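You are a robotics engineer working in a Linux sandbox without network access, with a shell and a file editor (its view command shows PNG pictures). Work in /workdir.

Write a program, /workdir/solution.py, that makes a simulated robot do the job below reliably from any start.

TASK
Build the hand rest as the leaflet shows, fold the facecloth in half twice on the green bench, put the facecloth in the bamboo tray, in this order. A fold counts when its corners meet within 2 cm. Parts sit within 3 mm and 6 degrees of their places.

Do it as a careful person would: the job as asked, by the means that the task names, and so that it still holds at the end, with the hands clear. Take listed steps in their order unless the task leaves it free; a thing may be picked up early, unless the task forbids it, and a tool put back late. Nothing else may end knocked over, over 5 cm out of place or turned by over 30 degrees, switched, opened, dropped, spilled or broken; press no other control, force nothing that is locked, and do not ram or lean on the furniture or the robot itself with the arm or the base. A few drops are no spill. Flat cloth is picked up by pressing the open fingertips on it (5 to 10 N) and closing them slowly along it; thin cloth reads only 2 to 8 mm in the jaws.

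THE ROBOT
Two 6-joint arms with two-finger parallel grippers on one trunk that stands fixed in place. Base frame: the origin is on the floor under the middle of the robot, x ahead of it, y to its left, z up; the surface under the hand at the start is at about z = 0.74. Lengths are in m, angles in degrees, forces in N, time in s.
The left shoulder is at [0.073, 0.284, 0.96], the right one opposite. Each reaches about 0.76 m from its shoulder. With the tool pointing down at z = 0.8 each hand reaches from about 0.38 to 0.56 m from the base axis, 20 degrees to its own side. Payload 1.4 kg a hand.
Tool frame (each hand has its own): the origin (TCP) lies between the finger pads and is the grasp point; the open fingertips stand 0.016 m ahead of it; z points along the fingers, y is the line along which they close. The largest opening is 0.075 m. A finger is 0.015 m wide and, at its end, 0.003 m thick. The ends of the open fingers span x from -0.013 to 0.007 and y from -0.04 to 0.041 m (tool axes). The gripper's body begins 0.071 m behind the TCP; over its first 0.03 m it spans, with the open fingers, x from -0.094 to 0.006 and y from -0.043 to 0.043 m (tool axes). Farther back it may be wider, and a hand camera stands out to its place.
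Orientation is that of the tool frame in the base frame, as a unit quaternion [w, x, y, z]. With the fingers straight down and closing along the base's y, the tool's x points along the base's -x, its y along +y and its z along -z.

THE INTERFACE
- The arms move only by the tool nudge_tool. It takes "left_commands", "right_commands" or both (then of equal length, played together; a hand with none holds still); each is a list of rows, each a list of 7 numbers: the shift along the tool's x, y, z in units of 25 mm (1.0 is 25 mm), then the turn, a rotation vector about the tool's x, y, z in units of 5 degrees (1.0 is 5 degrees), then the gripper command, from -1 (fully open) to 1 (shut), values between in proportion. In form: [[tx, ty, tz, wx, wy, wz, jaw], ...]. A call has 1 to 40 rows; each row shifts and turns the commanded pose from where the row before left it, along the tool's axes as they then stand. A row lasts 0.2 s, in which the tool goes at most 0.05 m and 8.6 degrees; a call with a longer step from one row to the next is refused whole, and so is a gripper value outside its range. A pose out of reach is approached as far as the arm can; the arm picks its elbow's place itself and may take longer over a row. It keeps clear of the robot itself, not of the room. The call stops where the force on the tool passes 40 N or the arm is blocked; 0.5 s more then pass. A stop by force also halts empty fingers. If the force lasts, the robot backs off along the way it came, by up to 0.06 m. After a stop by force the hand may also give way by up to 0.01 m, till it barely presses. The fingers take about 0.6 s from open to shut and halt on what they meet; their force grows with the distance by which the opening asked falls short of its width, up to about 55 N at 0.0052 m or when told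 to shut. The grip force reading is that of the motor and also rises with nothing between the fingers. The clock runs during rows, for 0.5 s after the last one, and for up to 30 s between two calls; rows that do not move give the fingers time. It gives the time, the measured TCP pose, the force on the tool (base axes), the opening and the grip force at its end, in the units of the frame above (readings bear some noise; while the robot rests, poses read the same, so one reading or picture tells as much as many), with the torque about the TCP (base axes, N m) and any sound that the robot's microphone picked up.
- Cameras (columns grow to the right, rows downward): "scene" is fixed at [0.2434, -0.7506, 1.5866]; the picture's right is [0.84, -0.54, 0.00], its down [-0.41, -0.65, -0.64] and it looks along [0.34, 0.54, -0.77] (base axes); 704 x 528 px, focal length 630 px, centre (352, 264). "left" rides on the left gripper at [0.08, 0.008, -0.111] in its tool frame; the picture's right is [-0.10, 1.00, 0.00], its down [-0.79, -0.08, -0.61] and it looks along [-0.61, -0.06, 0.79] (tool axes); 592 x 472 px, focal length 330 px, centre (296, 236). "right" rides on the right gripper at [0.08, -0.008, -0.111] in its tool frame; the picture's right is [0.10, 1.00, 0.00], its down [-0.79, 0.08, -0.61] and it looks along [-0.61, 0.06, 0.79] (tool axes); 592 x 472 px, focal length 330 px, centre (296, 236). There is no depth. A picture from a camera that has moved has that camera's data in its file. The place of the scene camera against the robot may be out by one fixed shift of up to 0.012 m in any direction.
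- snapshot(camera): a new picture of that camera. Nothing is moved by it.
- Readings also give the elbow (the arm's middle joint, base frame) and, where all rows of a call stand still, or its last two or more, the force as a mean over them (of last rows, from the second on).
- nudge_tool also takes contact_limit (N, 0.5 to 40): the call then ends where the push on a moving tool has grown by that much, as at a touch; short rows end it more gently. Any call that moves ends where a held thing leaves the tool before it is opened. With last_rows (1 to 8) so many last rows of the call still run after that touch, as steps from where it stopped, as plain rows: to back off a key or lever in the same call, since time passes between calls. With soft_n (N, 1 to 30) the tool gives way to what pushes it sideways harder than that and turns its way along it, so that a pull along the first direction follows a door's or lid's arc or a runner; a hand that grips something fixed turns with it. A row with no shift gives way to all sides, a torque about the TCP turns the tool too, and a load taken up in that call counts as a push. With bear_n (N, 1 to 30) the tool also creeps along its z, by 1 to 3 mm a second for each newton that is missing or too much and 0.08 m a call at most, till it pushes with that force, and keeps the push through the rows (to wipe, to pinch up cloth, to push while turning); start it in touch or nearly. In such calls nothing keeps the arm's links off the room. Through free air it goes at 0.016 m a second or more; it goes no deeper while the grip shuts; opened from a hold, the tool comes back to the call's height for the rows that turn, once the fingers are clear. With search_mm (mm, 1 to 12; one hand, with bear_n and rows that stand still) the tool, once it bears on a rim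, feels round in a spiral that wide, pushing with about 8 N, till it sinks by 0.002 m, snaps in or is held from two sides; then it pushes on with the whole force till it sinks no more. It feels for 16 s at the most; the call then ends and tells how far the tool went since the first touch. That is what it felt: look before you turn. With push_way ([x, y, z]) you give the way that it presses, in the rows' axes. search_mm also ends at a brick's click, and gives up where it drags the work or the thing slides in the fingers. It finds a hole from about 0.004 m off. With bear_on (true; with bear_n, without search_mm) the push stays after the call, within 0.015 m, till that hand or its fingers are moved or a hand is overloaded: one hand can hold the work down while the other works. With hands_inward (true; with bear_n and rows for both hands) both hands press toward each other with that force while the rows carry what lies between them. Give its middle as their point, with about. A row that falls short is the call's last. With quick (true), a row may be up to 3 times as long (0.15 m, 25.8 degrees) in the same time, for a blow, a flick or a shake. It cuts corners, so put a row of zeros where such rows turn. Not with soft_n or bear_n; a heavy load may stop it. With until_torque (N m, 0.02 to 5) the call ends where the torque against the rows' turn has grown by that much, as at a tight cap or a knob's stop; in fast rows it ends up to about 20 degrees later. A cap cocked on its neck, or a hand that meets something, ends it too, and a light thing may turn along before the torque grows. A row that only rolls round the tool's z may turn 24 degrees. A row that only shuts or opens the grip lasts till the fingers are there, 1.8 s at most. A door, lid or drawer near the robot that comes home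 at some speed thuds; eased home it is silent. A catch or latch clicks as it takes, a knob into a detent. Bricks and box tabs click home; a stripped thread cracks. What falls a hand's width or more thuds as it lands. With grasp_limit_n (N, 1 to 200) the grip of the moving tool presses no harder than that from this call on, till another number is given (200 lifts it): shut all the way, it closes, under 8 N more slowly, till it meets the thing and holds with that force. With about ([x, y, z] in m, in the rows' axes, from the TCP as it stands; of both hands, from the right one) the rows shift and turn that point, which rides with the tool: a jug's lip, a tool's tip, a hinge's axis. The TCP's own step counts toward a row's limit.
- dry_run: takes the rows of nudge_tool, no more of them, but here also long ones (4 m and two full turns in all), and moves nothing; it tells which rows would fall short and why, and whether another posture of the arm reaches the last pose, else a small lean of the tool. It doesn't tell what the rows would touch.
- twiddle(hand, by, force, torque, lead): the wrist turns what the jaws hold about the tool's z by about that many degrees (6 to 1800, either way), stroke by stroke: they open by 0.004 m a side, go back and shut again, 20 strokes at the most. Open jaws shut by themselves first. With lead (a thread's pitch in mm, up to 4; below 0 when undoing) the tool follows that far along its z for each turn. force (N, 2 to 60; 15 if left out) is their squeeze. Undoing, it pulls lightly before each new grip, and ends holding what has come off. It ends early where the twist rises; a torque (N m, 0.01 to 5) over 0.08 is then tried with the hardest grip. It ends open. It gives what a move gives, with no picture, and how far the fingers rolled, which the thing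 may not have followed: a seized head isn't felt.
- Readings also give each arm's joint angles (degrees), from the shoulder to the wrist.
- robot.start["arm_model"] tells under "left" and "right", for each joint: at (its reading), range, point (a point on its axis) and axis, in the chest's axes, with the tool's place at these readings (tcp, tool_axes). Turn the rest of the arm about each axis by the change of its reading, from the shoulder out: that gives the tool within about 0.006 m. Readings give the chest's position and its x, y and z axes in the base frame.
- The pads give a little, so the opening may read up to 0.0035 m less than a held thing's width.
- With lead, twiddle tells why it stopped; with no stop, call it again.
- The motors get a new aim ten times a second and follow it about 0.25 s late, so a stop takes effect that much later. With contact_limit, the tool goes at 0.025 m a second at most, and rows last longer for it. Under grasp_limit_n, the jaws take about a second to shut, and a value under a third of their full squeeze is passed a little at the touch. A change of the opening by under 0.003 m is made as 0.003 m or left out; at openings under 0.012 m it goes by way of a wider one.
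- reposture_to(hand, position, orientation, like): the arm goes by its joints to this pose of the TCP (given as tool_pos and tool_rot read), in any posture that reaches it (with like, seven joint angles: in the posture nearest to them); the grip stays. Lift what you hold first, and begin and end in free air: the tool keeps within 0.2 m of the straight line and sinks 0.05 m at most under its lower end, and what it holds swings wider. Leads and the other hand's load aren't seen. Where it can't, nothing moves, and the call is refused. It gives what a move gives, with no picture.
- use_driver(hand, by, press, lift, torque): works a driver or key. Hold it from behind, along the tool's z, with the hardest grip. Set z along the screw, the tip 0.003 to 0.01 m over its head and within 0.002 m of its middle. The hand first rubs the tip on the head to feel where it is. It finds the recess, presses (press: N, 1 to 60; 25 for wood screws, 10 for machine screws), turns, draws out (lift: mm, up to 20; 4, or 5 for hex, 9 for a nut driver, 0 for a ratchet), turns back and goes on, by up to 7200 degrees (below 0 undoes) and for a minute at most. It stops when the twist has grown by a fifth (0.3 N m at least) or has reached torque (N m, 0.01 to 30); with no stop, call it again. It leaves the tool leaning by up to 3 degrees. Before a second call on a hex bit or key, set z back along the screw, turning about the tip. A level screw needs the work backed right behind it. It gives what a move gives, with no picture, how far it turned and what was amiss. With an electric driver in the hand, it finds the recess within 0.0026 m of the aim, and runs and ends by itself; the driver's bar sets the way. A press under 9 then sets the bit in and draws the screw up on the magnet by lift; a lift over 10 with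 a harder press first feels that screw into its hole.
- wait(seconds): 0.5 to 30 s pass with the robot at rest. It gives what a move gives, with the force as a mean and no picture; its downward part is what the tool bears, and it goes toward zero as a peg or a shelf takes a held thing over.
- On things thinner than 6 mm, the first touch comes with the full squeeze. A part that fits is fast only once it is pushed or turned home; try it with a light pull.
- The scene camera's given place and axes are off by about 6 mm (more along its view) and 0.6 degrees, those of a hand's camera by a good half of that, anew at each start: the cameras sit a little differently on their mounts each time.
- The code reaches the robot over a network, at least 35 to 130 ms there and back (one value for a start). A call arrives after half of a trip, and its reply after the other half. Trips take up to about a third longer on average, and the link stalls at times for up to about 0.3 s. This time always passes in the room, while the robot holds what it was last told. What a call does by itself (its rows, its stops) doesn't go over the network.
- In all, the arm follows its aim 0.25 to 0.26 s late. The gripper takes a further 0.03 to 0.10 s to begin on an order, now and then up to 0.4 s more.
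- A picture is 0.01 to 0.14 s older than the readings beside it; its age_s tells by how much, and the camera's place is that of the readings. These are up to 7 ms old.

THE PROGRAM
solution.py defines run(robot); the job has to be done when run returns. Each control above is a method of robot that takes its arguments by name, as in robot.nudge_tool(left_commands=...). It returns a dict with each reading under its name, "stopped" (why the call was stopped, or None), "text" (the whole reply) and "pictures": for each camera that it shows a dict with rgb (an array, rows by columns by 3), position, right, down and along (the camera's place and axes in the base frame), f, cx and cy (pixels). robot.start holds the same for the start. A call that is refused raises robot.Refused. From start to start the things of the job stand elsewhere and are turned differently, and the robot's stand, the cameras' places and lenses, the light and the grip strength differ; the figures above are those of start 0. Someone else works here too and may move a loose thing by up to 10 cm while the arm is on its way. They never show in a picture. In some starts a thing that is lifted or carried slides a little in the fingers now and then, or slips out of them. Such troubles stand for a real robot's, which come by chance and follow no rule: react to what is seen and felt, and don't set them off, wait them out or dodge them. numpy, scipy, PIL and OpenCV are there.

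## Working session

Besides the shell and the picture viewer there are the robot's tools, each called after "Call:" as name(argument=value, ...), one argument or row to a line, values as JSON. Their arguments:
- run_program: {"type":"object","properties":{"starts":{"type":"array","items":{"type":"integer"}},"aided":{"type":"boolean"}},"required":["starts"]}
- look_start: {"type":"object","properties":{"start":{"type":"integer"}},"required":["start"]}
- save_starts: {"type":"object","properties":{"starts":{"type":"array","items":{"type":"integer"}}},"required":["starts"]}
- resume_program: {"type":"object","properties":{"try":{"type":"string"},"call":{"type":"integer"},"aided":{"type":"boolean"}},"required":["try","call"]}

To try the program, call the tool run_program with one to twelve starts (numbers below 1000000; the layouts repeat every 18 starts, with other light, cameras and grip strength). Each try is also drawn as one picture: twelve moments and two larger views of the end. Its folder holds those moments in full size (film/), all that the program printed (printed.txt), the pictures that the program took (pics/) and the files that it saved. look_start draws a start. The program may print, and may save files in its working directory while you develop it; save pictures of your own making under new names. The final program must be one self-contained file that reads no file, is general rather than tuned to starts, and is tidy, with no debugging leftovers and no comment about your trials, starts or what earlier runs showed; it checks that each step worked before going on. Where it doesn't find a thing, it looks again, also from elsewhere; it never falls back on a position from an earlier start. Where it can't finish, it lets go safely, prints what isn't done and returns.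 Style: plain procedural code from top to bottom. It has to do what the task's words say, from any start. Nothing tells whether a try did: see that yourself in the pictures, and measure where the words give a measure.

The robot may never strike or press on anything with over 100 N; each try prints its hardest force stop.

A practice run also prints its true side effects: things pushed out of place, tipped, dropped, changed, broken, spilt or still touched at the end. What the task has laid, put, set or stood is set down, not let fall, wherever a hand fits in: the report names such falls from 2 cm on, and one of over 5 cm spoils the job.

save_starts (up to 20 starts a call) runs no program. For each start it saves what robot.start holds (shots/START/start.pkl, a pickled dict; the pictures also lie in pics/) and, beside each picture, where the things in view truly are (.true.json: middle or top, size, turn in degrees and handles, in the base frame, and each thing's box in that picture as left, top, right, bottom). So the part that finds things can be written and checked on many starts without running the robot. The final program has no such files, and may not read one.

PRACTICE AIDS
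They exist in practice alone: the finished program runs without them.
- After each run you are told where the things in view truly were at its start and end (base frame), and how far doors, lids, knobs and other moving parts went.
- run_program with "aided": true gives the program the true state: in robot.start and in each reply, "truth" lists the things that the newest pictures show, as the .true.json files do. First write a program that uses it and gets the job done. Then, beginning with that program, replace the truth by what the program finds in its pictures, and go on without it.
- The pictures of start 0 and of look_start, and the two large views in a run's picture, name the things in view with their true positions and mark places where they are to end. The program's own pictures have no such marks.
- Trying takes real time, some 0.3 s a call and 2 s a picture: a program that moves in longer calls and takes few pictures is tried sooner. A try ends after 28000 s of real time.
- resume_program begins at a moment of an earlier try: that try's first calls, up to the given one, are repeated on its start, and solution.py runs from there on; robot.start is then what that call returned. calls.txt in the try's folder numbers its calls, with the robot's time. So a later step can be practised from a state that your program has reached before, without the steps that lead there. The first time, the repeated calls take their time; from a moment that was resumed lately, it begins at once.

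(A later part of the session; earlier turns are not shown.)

```bash
cd /workdir; cat src/g_build.py
```

```text
# ---------------------------------------------------------------- the hand rest

GRIP_HEIGHT = dict(leg=0.010, bridge=0.0025, cushion=0.0045)
BRIDGE = 2


def locate_tray(hand, guesses, load=None):
    """Look where the tray is thought to be, and round about, till all of it is seen; calibrate the hand on it."""
    spots = list(guesses) + [np.array([x, y * np.sign(S["arm"][hand]["base"][1]), BENCH_Z])
                             for x, y in ((0.42, 0.3), (0.42, 0.05), (0.35, 0.5), (0.55, 0.2))]
    for _ in range(8):
        if not spots:
            break
        travel(hand, vantage(hand, spots.pop(0), 0.40), load, MAX_OPENING if load is None else None)
        view = look(hand)
        fit = search_tray(view)
        log('locate', hand, fit['share'], fit['count'], fit['T'][:3, 3])  #dev
        if fit["share"] > 0.78 and fit["count"] > (250 if S["built"] else 330):
            moved = offset(tray(), fit["T"])
            if not S["bamboo"] or hand in S["bamboo"] or np.linalg.norm(moved[:2]) > 0.06 or abs(moved[5]) > 0.2:
                loosen(TRAY, np.eye(3), 0.0)
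                S["x"][TRAY] = [*fit["T"][:2, 3], np.radians(heading_of(fit["T"][:3, 0]))]
            if see_tray(view, part_boxes(), fit["T"])["good"]:
                if hand not in S["bamboo"]:
                    note_bamboo(view)
                if hand in S["bamboo"]:
                    return view
        if fit["share"] > 0.7 and len(guesses) < 4:
            guesses = [*guesses, fit["T"][:3, 3]]
            spots.insert(0, fit["T"][:3, 3] + 0.03 * way(120 * len(guesses)))
    raise Unfinished("the tray was not found")


def find_tray(start):
    """First finding of the tray, beginning with what the pictures at the start suggest."""
    views = [hand_view(hand, start["pictures"][hand]) for hand in HANDS] + [view_of(start["pictures"]["scene"])]
    fit = max((search_tray(view) for view in views), key=lambda fit: fit["merit"] + fit["count"] / 3000)
    hand = min(HANDS, key=lambda h: np.linalg.norm(fit["T"][:3, 3] - S["arm"][h]["base"]))
    park(other(hand))
    return locate_tray(hand, [fit["T"][:3, 3]])


def tray_view(hand, more=()):
    """A picture from where the hand is, set right by the tray; None if the tray is not where it was."""
    view = look(hand)
    fit = see_tray(view, part_boxes() + list(more))
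    log('  tray', round(fit['share'], 2), fit['count'])  #dev
    return view if fit["good"] or fit["count"] < 60 else None


def overview(hand, swing=0.0, aside=(0, 0, 0), distance=0.36, more=()):
    if hand in S["bamboo"]:
        travel(hand, vantage(hand, tray()[:3, 3] + aside, distance, swing), width=MAX_OPENING)
        view = tray_view(hand, more)
        if view:
            return view
    return locate_tray(hand, [tray()[:3, 3]])


def note_parts(view):
    """Bring the list of loose parts up to date with a picture."""
    built = [(tray() @ part["T"], SIZE[part["kind"]]) for part in S["built"].values()]
    for kind in SIZE:
        found = [dict(kind=kind, T=inverse(tray()) @ T) for T in find_parts(view, kind, built)]
        missed = [part for part in S["loose"] if part["kind"] == kind and
                  all(np.linalg.norm(part["T"][:3, 3] - new["T"][:3, 3]) > 0.035 for new in found)]
        left = sum(seat[0] == kind for index, seat in enumerate(SEATS) if index not in S["built"])
        S["loose"] = [part for part in S["loose"] if part["kind"] != kind] + (found + missed)[:left]
    log('  loose', [(p['kind'][0], mm(p['T'][:3, 3]).tolist(), round(float(p['T'][2, 2]), 1)) for p in S['loose']])  #dev


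def loose_parts(hand, kind):
    """The known loose parts of this kind; while parts are missing, look for them from several sides."""
    looks = [(30, (0, 0, 0)), (-30, (0, 0, 0)), (35, 0.13 * way(-90)), (-35, 0.13 * way(90)), (0, 0.14 * way(180)), (0, 0.12 * way(0))]
    for count, (swing, aside) in enumerate(looks + [(None, None)]):
        parts = [part for part in S["loose"] if part["kind"] == kind]
        if parts and (count >= 2 or len(S["loose"]) + len(S["built"]) == len(SEATS)):
            return parts
        if swing is None:
            raise Unfinished("no loose %s was found" % kind)
        note_parts(overview(hand, swing, aside))


def seat_pose(index):
    """Where a part is to sit; a cushion's place goes by the bridge as it was last seen."""
    kind, middle, _ = SEATS[index]
    if kind == "cushion" and BRIDGE in S["built"]:
        return tray() @ S["built"][BRIDGE]["T"] @ frame(np.eye(3), np.subtract(middle, SEATS[BRIDGE][1]))
    return tray() @ frame(np.eye(3), middle)


def likes(kind, T):
    """The poses that look the same as T and leave the part's y axis level."""
    if kind != "leg":
        return [T @ frame(turn(UP, yaw), 0) for yaw in (0, 180)]
    axis = T[:3, 2] * np.sign(T[2, 2] or 1)
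    if axis[2] > 0.9:
        return [frame(np.column_stack([np.cross(y, axis), y, axis]), T[:3, 3])
                for y in (unit(np.cross(axis, way(yaw))) for yaw in range(0, 360, 15))]
    return [frame(np.column_stack([np.cross(y, z), y, z]), T[:3, 3])
            for z in (axis, -axis) for y in (unit(np.cross(UP, axis)), unit(np.cross(axis, UP)))]


def grip_on(kind, pitch):
    """The tool's pose in the frame of a part that it holds."""
    T = down_pose([0, 0, GRIP_HEIGHT[kind] + 0.012 * (abs(pitch) > 45)], 0, pitch)
    return shifted(T, 0.002 * T[:3, 0] - (0.008 - 0.002 * (kind == "leg")) * T[:3, 2])


def jaws_for(kind):
    return min(SIZE[kind][1] + 0.022, MAX_OPENING)


def awkwardness(hand, T, width, boxes):
    """Cost of working at a pose: little reach or room left, a leaning tool, little of the tray in view."""
    lean = np.degrees(np.arccos(np.clip(-T[2, 2], -1, 1)))
    if lean > 66:
        return 1e4
    reach = min(slack(hand, T), slack(hand, shifted(T, 0.05 * UP)) + 2)
    if reach < -10:
        return 1e3 - reach
    room = clearance(apply(T, gripper_points(width)), boxes)
    c = apply(inverse(T @ S["mount"][hand]) @ tray(), TRAY_EDGES["p"][::6])
    u, v = (c[:, :2] / np.maximum(c[:, 2:], 0.01)).T
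    seen = ((np.abs(u) < 0.88) & (v > -0.7) & (v < 0.4 * np.abs(u) - 0.1)).mean()
    return 15 * max(0, 9 - reach) + 3e4 * max(0, 0.002 - room) + lean / 2 + 0.05 * abs(joints(hand, T)[0][5]) + 40 * max(0, 0.4 - seen)


def plan_grip(hand, part, index):
    """The grip that best suits both taking the part and seating it: cost, the tool in the part's frame, the part."""
    kind, boxes, plans = part["kind"], obstacles(part), []
    T = tray() @ part["T"]
    for pitch in range(-25, 36, 5) if abs(T[2, 2]) > 0.9 else [-65, -60, -55, -50, 50, 55, 60, 65]:
        grip = grip_on(kind, pitch)
        put = min(awkwardness(hand, G @ grip, SIZE[kind][1] + 0.012, boxes) for G in likes(kind, seat_pose(index)))
        plans += [(put + awkwardness(hand, P @ grip, jaws_for(kind), boxes), inverse(T) @ P @ grip, part) for P in likes(kind, T)]
    return min(plans, key=lambda plan: plan[0])


def follow_part(hand, part):
    """Look at a loose part from near by; False if it is no longer there."""
    view = tray_view(hand)
    if not view:
        return False
    doubt = spread(0.003, 0.003, 0.002, 2, 2, 3) if part.get("perched") else spread(0.004, 0.004, 0.0005, 0.3, 0.3, 3)
    fit = fit_part(view, part["kind"], tray() @ part["T"], doubt, part_boxes(part))
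    log('  part', round(fit['share'], 2), fit['count'], round(fit['colour'], 2), mm(offset(tray() @ part['T'], fit['T'])), off_truth(part['kind'], fit['T']))  #dev
    if fit["good"]:
        part["T"] = inverse(tray()) @ fit["T"]
    return fit["good"]


def forget(part):
    S["loose"] = [known for known in S["loose"] if known is not part]


def holding(hand, kind):
    return SIZE[kind][1] - 0.009 < opening(hand) < SIZE[kind][1] + 0.004


def take_part(hand, part, grip):
    """Pick a part up; gives its pose in the tool's frame, or None if it was gone or is not held."""
    kind = part["kind"]
    goal = lambda height=0.0: shifted(tray() @ part["T"] @ grip, height * UP)
    travel(hand, goal(0.05), width=jaws_for(kind))
    there = follow_part(hand, part)
    if there:
        correct(hand, goal(0.03))
        there = not correct(hand, goal())["stopped"]
        settle(hand, goal(), 0.002)
        there = there and follow_part(hand, part)
    forget(part)
    if there:
        settle(hand, goal(), 0.003)
        held = inverse(here(hand)) @ tray() @ part["T"]
        squared = Rotation.from_rotvec(np.cross(held[:3, :3] @ grip[:3, 1], [0, 1, 0])).as_matrix()
        set_jaws(hand, 0.0, 4)
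        show('closed', hand)  #dev
        if holding(hand, kind):
            return frame(squared @ held[:3, :3], held[:3, 3] * [1, 0, 1])
        set_jaws(hand, jaws_for(kind), 3)
    go(hand, shifted(here(hand), 0.06 * UP), speed=0.1)
    return None


def in_hand(view, kind, held):
    """How the part lies in the fingers, and whether it has slid from where it was held."""
    tool, T = view["tool"], view["tool"] @ held
    edges = edges_of(kind, min(1.0, (opening(view["hand"]) + 0.0013) / SIZE[kind][1]))
    near = fit_edges(view, edges, T, in_axes(held[:3, :3], spread(0.001, 0.001, 0.001, 0.5, 0.7, 0.5)), scales=SCALES[2:])
    far = best_fit(view, edges, T, in_axes(held[:3, :3], spread(0.007, 0.001, 0.007, 0.5, 8, 0.5)), (), 8, 0.95, (-0.5, 0.5, -1, 1))
    worth = [fit["share"] + colour_match(view, kind, fit["T"], []) for fit in (near, far)]
    slid = near["share"] < 0.65 and far["share"] > 0.7 and worth[1] > worth[0] + 0.25
    log('  hand', [(round(f['share'], 2), f['count'], round(w, 2), mm(np.kron(np.eye(2), held[:3, :3]) @ offset(T, f['T']))[[0, 2, 4]].tolist()) for f, w in zip((near, far), worth)], 'SLID' * int(slid), off_truth(kind, (far if slid else near)['T']))  #dev
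    return inverse(tool) @ (far if slid else near)["T"], slid


def see_bridge(view, blockers):
    """Bring the seated bridge's pose up to date, for it has some play on its legs."""
    bridge, seat = S["built"][BRIDGE], seat_pose(BRIDGE)
    fit = best_fit(view, edges_of("bridge"), tray() @ bridge["T"], spread(0.001, 0.001, 0.0005, 0.2, 0.2, 0.4), blockers + part_boxes(bridge))
    log('  bridge', round(fit['share'], 2), fit['count'], mm(offset(seat, fit['T'])), off_truth('bridge', fit['T']))  #dev
    if fit["share"] > 0.6 and fit["count"] > 30 and np.linalg.norm(offset(seat, fit["T"])[:3]) < 0.005:
        bridge["T"] = inverse(tray()) @ fit["T"]


def seat_part(hand, index, held):
    """Carry the part to its place and sink it in."""
    kind, _, depth = SEATS[index]
    if held[2, 2] > 0:
        held = held @ frame(turn([1, 0, 0], 180), 0)
    spin = inverse(seat_pose(index)) @ min(likes(kind, seat_pose(index)), key=lambda G: awkwardness(
        hand, G @ inverse(held), SIZE[kind][1] + 0.012, obstacles()))
    taken = held
    goal = lambda gap: shifted(seat_pose(index) @ spin @ inverse(held), (depth + gap) * UP)
    travel(hand, goal(0.016), apply(held, SURFACE[kind][::3]), speed=0.13)
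    for attempt in range(4):
        for gap in (0.011, 0.007, 0.004):
            if not holding(hand, kind):
                return
            view = tray_view(hand, [(here(hand) @ held, SIZE[kind])])
            if not view:
                view = locate_tray(hand, [tray()[:3, 3]], apply(held, SURFACE[kind][::3]))
                travel(hand, goal(0.016), apply(held, SURFACE[kind][::3]), speed=0.13)
                continue
            held, slid = in_hand(view, kind, taken)
            taken = held if slid else taken
            if kind == "cushion":
                see_bridge(view, [(view["tool"] @ held, SIZE[kind])])
            correct(hand, goal(gap))
        for _ in range(4):
            if np.linalg.norm((here(hand) @ held)[:2, 3] - seat_pose(index)[:2, 3]) > 0.0007:
                correct(hand, goal(0.003))
        log('  over', mm(offset(seat_pose(index) @ spin, here(hand) @ held)))  #dev
        if np.linalg.norm((here(hand) @ held)[:2, 3] - seat_pose(index)[:2, 3]) > 0.004 and attempt < 3:
            continue
        if attempt % 2 == 0:
            move(hand, shifted(S["aim"][hand], -(depth + 0.022) * UP), speed=0.03)
        else:
            play({hand: [S["aim"][hand]] * 5}, bear_n=12, search_mm=4, push_way=list(map(float, -pose(hand)[2, :3])))
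        high = (here(hand) @ held)[2, 3] - seat_pose(index)[2, 3]
        show('pressed', hand); log('  high', round(high * 1000, 1), mm(offset(seat_pose(index) @ spin, here(hand) @ held)))  #dev
        ease_off(hand)
        show('eased', hand)  #dev
        if high < max(0.25 * depth, 0.002) or attempt == 3:
            return
        rise(hand, depth + 0.012 - high)


def misfit(view, index):
    """By how much the part's outline lies off its place in the picture (None if little of it is seen), and its pose."""
    kind, seat = SEATS[index][0], seat_pose(index)
    others = [(shifted(B, -0.0015 * UP), size) for B, size in part_boxes() if np.linalg.norm(B[:3, 3] - seat[:3, 3]) > 0.01]
    others += [(tray() @ frame(np.eye(3), TRAY_BOXES[0][0]), TRAY_BOXES[0][1])]
    fit = fit_part(view, kind, seat, spread(0.003, 0.003, 0.003, 2.5, 2.5, 2), others)
    X, u, across, _ = seen_edges(view, edges_of(kind), fit["T"], others)
    if len(X) < 30:
        return None, fit["T"]
    shift = ((u - project(view, apply(seat @ inverse(fit["T"]), X))) * across).sum(1)
    off = np.percentile(np.abs(shift) * np.linalg.norm(X - view["T"][:3, 3], axis=1) / view["f"], 90)
    log('  sits', index, round(fit['share'], 2), fit['count'], round(fit['colour'], 2), mm(offset(seat, fit['T'])), 'off', round(off * 1000, 1), in_tray(kind))  #dev
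    return off if fit["share"] > 0.6 and (fit["colour"] > 0.2 or fit["share"] > 0.8) else np.inf, fit["T"]


def inspect(hand, indices):
    """Look at these parts from the side of the rest; one that two pictures show out of place counts as loose again."""
    seat = seat_pose(BRIDGE)
    swing = wrap(heading_of(seat[:3, 1]) - heading_of(seat[:3, 3] - S["arm"][hand]["base"]), 180)
    swing = float(np.clip(swing, -45, 45))
    doubted = {index: [] for index in indices}
    for turned in (swing, 0.4 * swing - 25 * np.sign(swing or 1), 0.7 * swing):
        view = overview(hand, turned, 0.8 * (seat[:3, 3] - tray()[:3, 3]), 0.28)
        if max(S["built"]) > BRIDGE:
            see_bridge(view, [])
        for index in list(doubted):
            off, T = misfit(view, index)
            if off is not None:
                doubted[index].append((off, T))
                if off < 0.0017:
                    del doubted[index]
        if all(len(sightings) >= 2 for sightings in doubted.values()):
            break
    for index, sightings in doubted.items():
        if sightings:
            off, T = min(sightings, key=lambda sighting: sighting[0])
            part = S["built"].pop(index)
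            if np.isfinite(off):
                S["loose"].append(dict(part, T=inverse(tray()) @ T, perched=True))
    return view


def build_hand_rest(hand):
    for _ in range(14):
        missing = [index for index in range(len(SEATS)) if index not in S["built"]]
        if not missing:
            return
        index, kind = missing[0], SEATS[missing[0]][0]
        parts = loose_parts(hand, kind)
        parts = [part for part in parts if part.get("perched")] or parts
        cost, grip, part = min((plan_grip(hand, part, index) for part in parts), key=lambda plan: plan[0])
        log('=====', index, kind, hand, round(cost), mm(part['T'][:3, 3]), 'lean', np.degrees(np.arccos(min(1, -grip[2, 2]))).round())  #dev
        if cost > 1000:
            forget(part)
            continue
        held = take_part(hand, part, grip)
        if held is not None:
            seat_part(hand, index, held)
            S["built"][index] = dict(kind=kind, T=inverse(tray()) @ seat_pose(index))
            set_jaws(hand, SIZE[kind][1] + 0.014, 3)
            rise(hand, 0.05)
            loosen(TRAY, np.diag([0.001, 0.001, 0.007]) ** 2)
            inspect(hand, [k for k in S["built"] if SEATS[k][0] == kind])
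        if index not in S["built"] and not any(part.get("perched") for part in S["loose"]):
            note_parts(overview(hand))
    raise Unfinished("the hand rest is not complete")
```

```bash
cd /workdir; cat src/e_find.py src/c_things.py
```

```text
# ---------------------------------------------------------------- finding the tray and the parts

def tray_guesses(view, count=8, step=0.004):
    """Likely poses of the tray, by sliding its outline over the picture as seen from above."""
    grid, pixels, seen = top_view(view, BENCH_Z + TRAY_SIZE[2], (0.0, -0.85), (0.9, 0.85), step)
    flat = cv2.GaussianBlur(np.log(sample(view["smooth"], pixels)), (0, 0), 0.6)
    gx, gy = np.gradient(flat, axis=(0, 1))
    lines = ((gx + 1j * gy) ** 2).sum(2)
    lines *= ndimage.binary_erosion(seen, iterations=2) / (np.abs(lines) + 0.01)
    green = ramp(flat[..., 1] - flat[..., 0], 0, 0.08) * seen
    layers = [cv2.GaussianBlur(a.astype(np.float32), (0, 0), 1.2) for a in (lines.real, lines.imag, seen, green)]
    upper = TRAY_EDGES["facing"] == 0
    inside = np.array([[x, y, 0] for x in np.linspace(-0.1, 0.1, 7) for y in np.linspace(-0.125, 0.125, 7)])
    found = []
    for yaw in range(0, 360, 4):
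        R = turn(UP, yaw)
        normals = (TRAY_EDGES["n"][upper] @ R.T @ [1, 1j, 0]) ** 2
        sums = []
        for layer, points, weights in zip(layers, [TRAY_EDGES["p"][upper]] * 3 + [inside], (normals.real, normals.imag, 1, 1)):
            kernel = np.zeros((95, 95), np.float32)
            np.add.at(kernel, tuple(np.round((points @ R.T)[:, :2] / step + 47).astype(int).T), weights)
            sums.append(cv2.filter2D(layer, -1, kernel, borderType=cv2.BORDER_CONSTANT))
        score = (sums[0] + sums[1] - 3 * sums[3]) / (sums[2] + 120)
        at = np.unravel_index(score.argmax(), score.shape)
        found.append((score[at], yaw, grid[at] - UP * TRAY_SIZE[2] / 2))
    guesses = []
    for _, yaw, p in sorted(found, key=lambda f: -f[0]):
        if all(abs(wrap(yaw - a)) > 6 or np.linalg.norm(p - b) > 0.015 for a, b in guesses):
            guesses.append((yaw, p))
    return [frame(turn(UP, yaw), p) for yaw, p in guesses[:count]]


def search_tray(view):
    """The best fit of the tray anywhere in a picture whose camera's place is only roughly known."""
    doubt = spread(0.01, 0.01, 0.012, 3.5, 3.5, 3.0)
    fits = [best_fit(view, TRAY_EDGES, guess, doubt, [(guess @ part["T"], np.add(SIZE[part["kind"]], 0.01)) for part in S["built"].values()], 3)
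            for guess in tray_guesses(view)]
    return max(fits, key=lambda fit: fit["merit"])


def tints(pixels):
    """Redness, yellowness and brightness, as logarithms."""
    r, g, b = np.moveaxis(np.log(pixels), -1, 0)
    return np.stack([r - g, g - b, g], -1)


def note_bamboo(view):
    """Keep the colour of the tray's deck, against which the parts' colours are judged."""
    spots = apply(tray(), [[x, y, 0.011] for x in np.linspace(-0.1, 0.1, 21) for y in (0.082, 0.09, 0.13, 0.137)])
    pixels = project(view, spots)
    seen = sample(view["free"], pixels, nearest=True) > 0
    for B, size in part_boxes():
        seen &= ~behind(view, spots, B, size)
    if seen.sum() > 20:
        S["bamboo"][view["hand"]] = np.median(tints(sample(view["smooth"], pixels[seen])), axis=0)


def likeness(view, kind):
    """How much each pixel has the colour of this kind of part, from 0 to 1."""
    if kind not in view:
        red, yellow, light = np.moveaxis(tints(view["smooth"]) - S["bamboo"][view["hand"]], -1, 0)
        brown = red - 0.65 * yellow
        view[kind] = dict(
            leg=ramp(yellow, 0.10, 0.25),
            bridge=ramp(brown, 0.07, 0.14) * ramp(brown, 0.5, 0.4) * ramp(light, 0.2, -0.1),
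            cushion=ramp(yellow, -0.10, -0.20) * ramp(red, -0.34, -0.28) * ramp(brown, 0.22, 0.14) * ramp(light, -1.0, -0.6),
        )[kind].astype(np.float32)
    return view[kind]


def colour_match(view, kind, T, blockers):
    """By how much the part's colour is stronger within its outline than round it; 0 if little of it is in view."""
    points = silhouette(SURFACE[kind], apply(inverse(T), view["T"][:3, 3]))
    means = []
    for spots in (np.vstack([points["p"] * 0.4, points["p"] * 0.75]), points["p"] + 0.005 * points["n"]):
        spots = apply(T, spots)
        pixels = project(view, spots)
        seen = sample(view["free"], pixels, nearest=True) > 0
        for B, size in blockers:
            seen &= ~behind(view, spots, B, size)
        if seen.mean() < 0.25:
            return 0.0
        means.append(sample(likeness(view, kind), pixels[seen]).mean())
    return float(means[0] - means[1])


def floor_under(p):
    """Height of what a part rests on here: the tray's well, its rim and deck, or the bench."""
    local = apply(inverse(tray()), p)[:2]
    if (np.abs(local - WELL_MIDDLE) < np.array(WELL_SIZE) / 2).all():
        return tray()[2, 3] + WELL_FLOOR
    return BENCH_Z + TRAY_SIZE[2] * (np.abs(local) < np.array(TRAY_SIZE[:2]) / 2).all()


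def in_axes(R, doubt):
    """A covariance given in outer axes, in the axes of a part that is turned by R."""
    M = np.kron(np.eye(2), R.T)
    return M @ doubt @ M.T


def fit_part(view, kind, T, doubt, blockers):
    """Fit a part near T (doubt in the base's axes); its merit counts both outline and colour."""
    fit = best_fit(view, edges_of(kind), T, in_axes(T[:3, :3], doubt), blockers, 3, 0.92, (0, -0.8, 0.8, -1.6, 1.6))
    fit["colour"] = colour_match(view, kind, fit["T"], blockers)
    fit["good"] = fit["count"] >= 25 and fit["share"] > 0.45 and fit["colour"] > 0.35 and fit["share"] + fit["colour"] > 1.1
    fit["merit"] += fit["colour"]
    return fit


def paint_boxes(image, view, boxes, value):
    for B, size in boxes:
        corners = apply(B, np.array(np.meshgrid(*[(-s / 2, s / 2) for s in size])).reshape(3, -1).T)
        if apply(inverse(view["T"]), corners)[:, 2].min() > 0.02:
            cv2.fillConvexPoly(image, cv2.convexHull(np.clip(project(view, corners), -3000, 3000).astype(np.int32)), value)


def find_parts(view, kind, blockers):
    """All loose parts of this kind in the picture, standing or lying."""
    like = likeness(view, kind) * view["free"]
    paint_boxes(like, view, blockers, 0)
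    votes = (2 * like - 1) * view["free"]
    count, _, stats, middles = cv2.connectedComponentsWithStats(
        cv2.morphologyEx((like > 0.5).astype(np.uint8), cv2.MORPH_OPEN, np.ones((7, 7), np.uint8)))
    found = []
    for k in np.argsort(-stats[1:, 4])[:8] + 1:
        spot = on_plane(view, middles[k], BENCH_Z + 0.02)
        area = stats[k, 4] * (np.linalg.norm(spot - view["T"][:3, 3]) / view["f"]) ** 2
        if np.linalg.norm(spot - tray()[:3, 3]) > 0.33 or spot[0] < 0.17 or not 0.1 < area / (max(SIZE[kind]) * SIZE[kind][1]) < 5:
            continue
        fits = []
        for R0 in (np.eye(3), turn([0, 1, 0] if kind == "leg" else [1, 0, 0], 90)):
            height = np.abs(R0[2]) @ SIZE[kind] / 2
            options = [best_cover(view, votes, kind, turn(UP, yaw) @ R0, height, middles[k])
                       for yaw in (range(0, 180, 10) if kind != "leg" or R0[2, 2] < 0.5 else [0])]
            T = max(options, key=lambda option: option[0])[1]
            fits.append(fit_part(view, kind, T, spread(0.005, 0.005, 0.001, 0.5, 0.5, 6), blockers))
            fits[-1]["merit"] += 0.25 * R0[2, 2]
        found.append(max(fits, key=lambda fit: fit["merit"]))
        found[-1]["merit"] += 0.4 * (floor_under(found[-1]["T"][:3, 3]) > BENCH_Z)
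        log('   cand', kind, [(round(f['share'], 2), round(f['colour'], 2), f['count'], mm(apply(inverse(tray()), f['T'][:3, 3])).tolist()) for f in fits]) if S.get('verbose') else 0  #dev
    kept = []
    for fit in sorted(found, key=lambda fit: -fit["merit"]):
        if fit["good"] and fit["share"] + fit["colour"] > 1.25 and all(np.linalg.norm(fit["T"][:3, 3] - T[:3, 3]) > max(SIZE[kind]) * 0.4 for T in kept):
            kept.append(fit["T"])
    return kept


def best_cover(view, votes, kind, R, height, pixel):
    """Slide a part's outline over the votes near a pixel; gives the votes that it gathers at best, and its pose."""
    def resting(at):
        return frame(R, on_plane(view, at, floor_under(on_plane(view, at, BENCH_Z + 0.015 + height)) + height))
    coloured = SURFACE[kind][(SURFACE[kind] @ R[2] > 0) | (kind != "cushion")]
    hull = cv2.convexHull((project(view, apply(resting(pixel), coloured)) - pixel).astype(np.float32) / 2)
    reach = int(min(np.abs(hull).max(), 150)) + 2
    shape = np.zeros((2 * reach + 1, 2 * reach + 1), np.float32)
    cv2.fillConvexPoly(shape, np.round(hull + reach).astype(np.int32), 1)
    near = np.arange(-int(1.6 * reach), int(1.6 * reach) + 1) * 2.0
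    sums = cv2.matchTemplate(sample(votes, np.stack(np.meshgrid(near, near), -1) + pixel, nearest=True), shape, cv2.TM_CCORR)
    _, most, _, at = cv2.minMaxLoc(sums)
    return most, resting(pixel + near[np.array(at) + reach])


def part_boxes(but=None):
    """Pose and size of each known part that is not in a hand."""
    return [(tray() @ part["T"], SIZE[part["kind"]]) for part in S["loose"] + list(S["built"].values()) if part is not but]


# ---------------------------------------------------------------- the kit (each frame in the middle of its part)

BENCH_Z = 0.74
TRAY_SIZE = (0.235, 0.286, 0.022)
WELL_SIZE, WELL_MIDDLE, WELL_FLOOR = (0.219, 0.209), (0.0, -0.031), -0.004
HOLES, HOLE_WIDTH = ((-0.0697, 0.1105), (0.0697, 0.1105)), 0.0243
POCKETS, POCKET_SIZE = ((-0.0507, 0.0), (0.0507, 0.0)), (0.0813, 0.0396)
SIZE = dict(leg=(0.0228, 0.0228, 0.070), bridge=(0.198, 0.0495, 0.019), cushion=(0.080, 0.038, 0.024))

TRAY_EDGES = join(
    edge(ring(TRAY_SIZE[:2], 0.0115, 0.0099)), edge(ring((0.234, 0.2855), 0.0115, -0.011), facing=1),
    edge(ring(WELL_SIZE, 0.006, 0.0098, WELL_MIDDLE), bright=1),
    *[edge(ring((HOLE_WIDTH, HOLE_WIDTH), HOLE_WIDTH / 2, 0.0095, hole), bright=1) for hole in HOLES])
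TOP_EDGES = dict(bridge=join(*[edge(ring(POCKET_SIZE, 0.0, 0.008, pocket, 0.003), bright=1) for pocket in POCKETS]),
                 cushion=edge(ring(SIZE["cushion"][:2], 0.003, -0.007, step=0.003), facing=1, bright=-1))


def body(size, layers):
    """Points on a convex part, from its layers: height, inset and corner radius."""
    angles = [way(a) for a in np.arange(0, 360, 10) + 5]
    return np.array([np.sign(d) * [size[0] / 2 - inset - r, size[1] / 2 - inset - r, 0] + r * d + z * UP
                     for z, inset, r in layers for d in angles])


SURFACE = dict(
    leg=body(SIZE["leg"], [(s * z, inset, 0.0114 - inset) for s in (-1, 1) for z, inset in ((0.035, 0.0015), (0.0335, 0))]),
    bridge=body(SIZE["bridge"], [(-0.0095, 0, 0.005), (0.0088, 0, 0.005), (0.0095, 0.0007, 0.0043)]),
    cushion=body(SIZE["cushion"], [(-0.0115, 0.0002, 0.003), (-0.007, 0, 0.003), (0.006, 0.0006, 0.006),
                                   (0.009, 0.0015, 0.005), (0.011, 0.004, 0.003), (0.0117, 0.007, 0.0)]))


def edges_of(kind, squeeze=1.0):
    """The edges of a part as a function of the eye's place; squeeze: the share of its width left in a grip."""
    scale = np.array([1.0, squeeze, 1.0])

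    def edges(eye):
        outline = silhouette(SURFACE[kind] * scale, eye, 0.002 if kind == "leg" else 0.003)
        if kind in TOP_EDGES and eye[2] > 0.02:
            return join(outline, dict(TOP_EDGES[kind], p=TOP_EDGES[kind]["p"] * scale))
        return outline
    return edges


# The places in the order of the leaflet: the part, its middle in the tray's frame and how deep it sinks in.
SEATS = [("leg", (*HOLES[0], 0.031), 0.015), ("leg", (*HOLES[1], 0.031), 0.015), ("bridge", (0.0, HOLES[0][1], 0.065), 0.0105),
         ("cushion", (POCKETS[0][0], HOLES[0][1], 0.081), 0.0055), ("cushion", (POCKETS[1][0], HOLES[0][1], 0.081), 0.0055)]
TRAY_BOXES = [((0, 0.108, 0), (0.235, 0.070, 0.022)), ((0, -0.139, 0), (0.235, 0.008, 0.022)), ((0, 0, -0.0075), (0.235, 0.286, 0.007)),
              ((-0.1135, 0, 0), (0.008, 0.286, 0.022)), ((0.1135, 0, 0), (0.008, 0.286, 0.022))]
REST_BOX = ((0.0, HOLES[0][1], 0.041), (*SIZE["bridge"][:2], 0.104))
```

```bash
cd /workdir; cut -c1-200 runs/035_start38/log.txt | sed -n '/cushion/,$p' | head -50; echo; cut -c1-200 runs/035_start47/log.txt | grep -n "=====\|sits\|high\|FAILED\|hand \[" | head -50
```

```text
[ 168.4] ===== 3 cushion right 17 [ 57.6 -52.4   7.6] lean 0.0
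[ 172.8]   tray 0.9 259
[ 172.8]   part 0.92 98 0.9 [-1.4  0.4 -0.1 -0.  -0.1  0.1] err [-0.5  0.1 -0.5]
[ 176.0]   tray 0.85 181
[ 176.0]   part 0.9 98 0.87 [-0.1  0.2 -0.2 -0.  -0.2 -0.1] err [-0.6  0.3 -0.7]
[ 178.2] closed     r p=[ 0.5442 -0.2114  0.7695] err=[4.4 3.1 2.6] rot=[-0.9  0.3 -0.2] F=[-0.7, 0.7, -0.2] open=0.0332 ff=54.5 stop=None
[ 181.2]   tray 0.76 79
[ 181.2]   hand [(0.82, 62, 1.64, [-0.2, -0.2, 0.5]), (0.9, 60, 1.72, [0.0, -1.0, 1.9])]  err [-0.  -0.6 -1.4]
[ 181.2]   bridge 0.87 68 [-0.8  0.4  0.1 -0.  -0.  -0.2] err [-1.  -0.4  0.1]
[ 182.9]   tray 0.74 77
[ 182.9]   hand [(0.84, 62, 1.67, [-0.2, -0.3, 0.6]), (0.92, 61, 1.74, [0.0, -1.1, 2.0])]  err [-0.1 -0.  -2.2]
[ 182.9]   bridge 0.87 80 [ 1.   0.9 -0.1 -0.   0.  -0.1] err [ 0.7  0.1 -0.1]
[ 184.5]   tray 0.75 76
[ 184.5]   hand [(0.86, 62, 1.67, [-0.2, -0.3, 0.6]), (0.95, 61, 1.75, [0.0, -1.1, 2.1])]  err [ 1.3  0.7 -1.4]
[ 184.5]   bridge 0.87 80 [ 1.9  1.3  0.1 -0.   0.  -0.2] err [1.6 0.6 0.1]
[ 187.3]   over [-0.6  0.2  8.8  0.1  0.1  0.2]
[ 189.2] pressed    r p=[ 0.3751 -0.3038  0.8409] err=[ 3.1  0.9 15. ] rot=[-1.2  0.4 -0.2] F=[-1.7, -2.1, 12.0] open=0.0332 ff=54.1 stop=None
[ 189.2]   high -2.7 [-0.2 -1.4 -2.7 -0.6 -0.3  0.1]
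[ 190.0] eased      r p=[ 0.3723 -0.3033  0.8416] err=[0. 0. 0.] rot=[0. 0. 0.] F=[-1.5, -0.1, 0.4] open=0.0332 ff=54.5 stop=stopped in row 1 (right hand): the force on the tool changed by as much as 
[ 197.8]   tray 0.9 225
[ 197.8]   bridge 0.89 210 [ 1.   0.1  0.2 -0.1  0.  -0. ] err [ 0.8 -0.7  0.2]
[ 197.8]   sits 3 0.98 87 0.97 [ 0.2  0.2 -1.5 -0.3  0.4 -0.1] off 0.9 [([-56.5, -52.1, 8.0], -2, 0), ([-49.9, 111.8, 81.0], 0, 0)]
[ 197.8] ===== 4 cushion right 75 [ -40.5 -199.4    0.7] lean 35.0
[ 200.8]   tray 0.98 42
[ 200.8]   part 0.38 101 0.01 [ 0.7 -0.8  0.1 -0.  -0.   1.1] err [  15.2 -148.1   -7.2]
[ 202.9]   cut short: ['the arm is stretched; short by 0.006 m and 0.0 degrees']
[ 205.5]   tray 0.91 223
[ 205.5]   loose []
[ 208.7]   tray 0.89 313
[ 208.7]   loose [('c', [-42.1, -199.1, 0.6], 1.0)]
[ 208.7] ===== 4 cushion right 80 [ -42.1 -199.1    0.6] lean 35.0
[ 212.8]   tray 0.97 49
[ 212.8]   part 0.39 101 0.02 [-2.5 -3.2  0.   0.1  0.   2.8] err [  11.2 -144.5   -7.4]
[ 217.6]   tray 0.9 217
[ 217.6]   loose []
[ 221.2]   tray 0.95 273
[ 221.2]   loose []
[ 225.8]   tray 0.91 243
[ 225.8]   loose []
[ 229.6]   tray 0.92 338
[ 229.6]   loose [('c', [-56.1, -52.1, 7.4], 1.0)]
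[ 229.6] ===== 4 cushion right 14 [-56.1 -52.1   7.4] lean 0.0
[ 234.1]   tray 0.92 260
[ 234.1]   part 0.91 98 0.22 [-0.1 -0.1 -0.1  0.   0.1  0.8] err [ 0.4 -0.1 -0.7]
[ 240.0]   tray 0.92 220
[ 240.0]   loose []
[ 243.4]   tray 0.95 271
[ 243.4]   loose [('c', [-42.0, -199.4, 0.7], 1.0)]
[ 243.4] ===== 4 cushion right 78 [ -42.  -199.4    0.7] lean 35.0
[ 247.6]   tray 0.98 33

3:[  11.6] ===== 0 leg right 54 [  40.1 -115.8   30.6] lean 25.0
10:[  38.2]   hand [(0.84, 43, 1.8, [-0.6, -0.3, 0.1]), (0.87, 44, 1.83, [-1.0, 0.2, 0.2])]  err [ 0.5 -0.1  0.3]
12:[  39.8]   hand [(0.93, 42, 1.89, [-0.2, -0.3, 0.5]), (0.91, 45, 1.8, [3.5, -4.6, -0.1])]  err [0.8 0.2 0.5]
14:[  41.4]   hand [(0.84, 43, 1.81, [-0.6, -0.3, 0.0]), (0.88, 46, 1.86, [1.1, -10.3, -4.4])]  err [ 0.6 -1.   0.5]
17:[  48.0]   high -1.8 [-0.3  0.1 -1.8 -0.8 -0.7  0. ]
20:[  54.1]   sits 0 0.91 73 1.0 [ 0.4 -1.5 -0.7 -0.9 -0.5  0. ] off 1.7 [([-48.8, -116.8, 31.0], 0, 0), ([-70.2, 109.7, 31.0], 63, 0)]
22:[  57.6]   sits 0 0.97 77 1.0 [ 2.  -0.9 -0.2  1.1 -1.  -0. ] off 3.2 [([-48.8, -116.8, 31.0], 0, 0), ([-70.2, 109.7, 31.0], 63, 0)]
23:[  57.6] ===== 0 leg right 188 [-68.7 109.2  30.3] lean 25.0
30:[  71.4]   hand [(0.41, 41, 1.21, [-0.4, 0.1, -0.0]), (0.95, 50, 1.11, [-4.3, -0.9, -7.0])]  err [ 2.8 -3.9  0.8]
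32:[  73.0]   hand [(0.42, 40, 1.23, [-0.3, -0.0, 0.1]), (0.96, 51, 1.12, [-4.6, -1.0, -7.4])]  err [ 3.1 -4.   0.6]
34:[  74.5]   hand [(0.43, 40, 1.25, [-0.2, 0.0, 0.2]), (0.95, 51, 1.11, [-4.8, -0.7, -7.4])]  err [ 1.9 -3.9  1.2]
37:[  78.4]   high 12.2 [-0.2  0.9 12.2  2.3  1.8  0.1]
40:[  82.1]   hand [(0.53, 47, 1.45, [-0.4, 0.1, -0.5]), (0.97, 51, 1.15, [-3.9, -1.4, -7.3])]  err [ 1.7 -3.8  0.2]
42:[  83.7]   hand [(0.5, 48, 1.41, [-0.2, 0.1, 0.0]), (0.98, 51, 1.16, [-3.9, -1.5, -7.3])]  err [ 2.1 -3.2  0.7]
44:[  85.2]   hand [(0.4, 48, 1.27, [-0.4, 0.1, -0.2]), (0.99, 51, 1.16, [-4.0, -1.4, -7.4])]  err [ 2.5 -3.7  0.9]
47:[ 106.6]   high 14.3 [ 0.4  0.6 14.3  0.9  1.5  0.6]
50:[ 108.7]   hand [(0.49, 47, 1.38, [-0.3, 0.0, -0.2]), (0.99, 51, 1.16, [-3.8, -1.6, -7.3])]  err [ 1.9 -4.   0.3]
52:[ 110.2]   hand [(0.55, 42, 1.46, [-0.2, 0.1, 0.0]), (0.98, 51, 1.16, [-3.9, -1.5, -7.3])]  err [ 2.  -3.8  0.8]
54:[ 111.8]   hand [(0.47, 47, 1.36, [-0.4, 0.1, -0.2]), (0.99, 51, 1.17, [-3.9, -1.5, -7.3])]  err [ 2.4 -4.1  0.9]
57:[ 115.7]   high 11.7 [-0.3  0.1 11.7  1.9  0.9 -0.3]
60:[ 119.2]   hand [(0.52, 46, 1.43, [-0.3, 0.1, -0.2]), (0.98, 51, 1.16, [-3.9, -1.4, -7.3])]  err [ 2.3 -4.4  0.4]
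62:[ 120.7]   hand [(0.49, 42, 1.41, [-0.1, 0.1, 0.1]), (0.98, 51, 1.16, [-3.9, -1.4, -7.3])]  err [ 2.5 -4.1  1.1]
64:[ 122.2]   hand [(0.48, 46, 1.36, [-0.6, 0.1, -0.6]), (0.99, 51, 1.16, [-3.9, -1.5, -7.4])]  err [ 2.2 -3.8  0.1]
67:[ 146.2]   high 14.3 [ 1.4 -0.5 14.3  0.6  1.3  0.9]
70:[ 152.8]   sits 0 0.47 75 0.36 [ 2.5 -4.3  0.9 -1.1 -2.6 -0. ] off 6.4 [([-49.2, -115.9, 31.0], 0, 0), ([-53.6, 87.3, 23.0], 29, 90)]
72:[ 156.4]   sits 0 0.73 36 0.39 [ 3.   0.6  1.  -0.3  1.3  0.1] off 4.7 [([-49.2, -115.9, 31.0], 0, 0), ([-53.6, 87.3, 23.0], 29, 90)]
73:[ 156.4] ===== 0 leg right 265 [-66.7 111.1  32. ] lean 25.0
78:[ 163.6] ===== 0 leg right 145 [ -82.  -131.8    7.2] lean 130.0
85:[ 179.5] ===== 0 leg right 179 [ -49.5 -115.9   30.6] lean 25.0
92:[ 196.6]   hand [(0.92, 46, 1.81, [0.1, -0.1, 0.5]), (0.99, 50, 1.69, [-3.7, -0.7, -5.5])]  err [ 1.6 -0.6  0. ]
94:[ 198.3]   hand [(0.72, 47, 1.61, [-0.5, -0.1, -0.0]), (0.79, 44, 1.62, [-2.9, 2.5, 1.7])]  err [ 0.9 -0.9 -1.3]
96:[ 200.2]   hand [(0.65, 49, 1.54, [-0.9, -0.4, 0.3]), (0.76, 43, 1.6, [-2.4, 1.6, 0.9])]  err [ 1.3 -1.2 -1.7]
99:[ 207.7]   hand [(0.9, 46, 1.73, [-0.2, -0.1, 0.3]), (0.99, 50, 1.77, [-3.7, -1.0, -5.9])]  err [ 1.8  0.1 -2.8]
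102:[ 210.1]   hand [(0.53, 47, 1.38, [-1.1, -0.6, 0.1]), (0.97, 50, 1.23, [-3.0, -4.5, -6.1])]  err [-1.1  0.9  3.7]
104:[ 212.1]   hand [(0.67, 48, 1.42, [1.4, 0.7, 1.1]), (0.95, 50, 1.52, [-6.2, -0.4, -5.4])]  err [ 0.7  0.4 -1.4]
107:[ 219.7]   hand [(0.76, 48, 1.5, [1.5, 0.8, 1.2]), (0.98, 50, 1.28, [-3.0, -4.8, -6.3])]  err [ 0.2 -0.2 -2.9]
109:[ 221.4]   hand [(0.32, 45, 1.09, [0.4, 0.2, 0.5]), (0.75, 46, 1.12, [-5.7, -2.8, -3.9])]  err [ 2.  -3.2 -3.4]
111:[ 223.0]   hand [(0.5, 44, 0.83, [0.5, 0.2, -0.0]), (0.66, 62, 1.24, [4.5, 2.7, 1.6])]  err [ 6.  -7.4 -5.1]
114:[ 230.1]   hand [(0.5, 44, 0.85, [0.3, 0.3, 0.5]), (0.68, 73, 1.27, [4.3, 7.4, 2.3])]  err [ 5.9 -7.6 -5. ]
116:[ 231.9]   hand [(0.55, 44, 0.87, [0.0, 0.0, 0.1]), (0.65, 77, 1.29, [6.5, 6.4, 4.4])]  err [ 6.7 -9.2 -4.5]
118:[ 233.6]   hand [(0.56, 47, 0.92, [0.7, 0.5, 0.4]), (0.7, 76, 1.2, [7.4, 2.5, 0.8])]  err [ 6.6 -7.7 -4.4]
121:[ 257.9]   high 6.4 [-1.7  2.   6.4  3.5  2.9  0.4]
124:[ 264.5]   sits 0 0.59 61 0.68 [ 4.3  2.1 -1.9  0.4  5.4 -0.1] off 8.0 [([63.5, 272.6, -599.0], -86, 90), ([-55.8, 82.1, 23.0], 35, 90)]
126:[ 267.7]   sits 0 0.86 78 0.1 [-0.5  2.6  0.5  0.6  0.5  0. ] off 2.5 [([63.5, 272.6, -599.0], -86, 90), ([-55.8, 82.1, 23.0], 35, 90)]
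127:[ 267.7] ===== 0 leg right 189 [-70.2 113.1  31.5] lean 25.0
134:[ 278.6] ===== 0 leg right 121 [  69.5 -130.9    7.5] lean 130.0
141:[ 293.2] ===== 0 leg right 116 [  72.3 -131.1    7.7] lean 125.0
148:[ 307.9] ===== 0 leg right 115 [  77.5 -130.5    7.7] lean 130.0
157:[ 328.2] ===== 0 leg right 1077 [-55.7  80.8  22.4] lean 60.0
162:[ 338.2] ===== 0 leg right 395 [-106.   -73.6    7.4] lean 55.0
```

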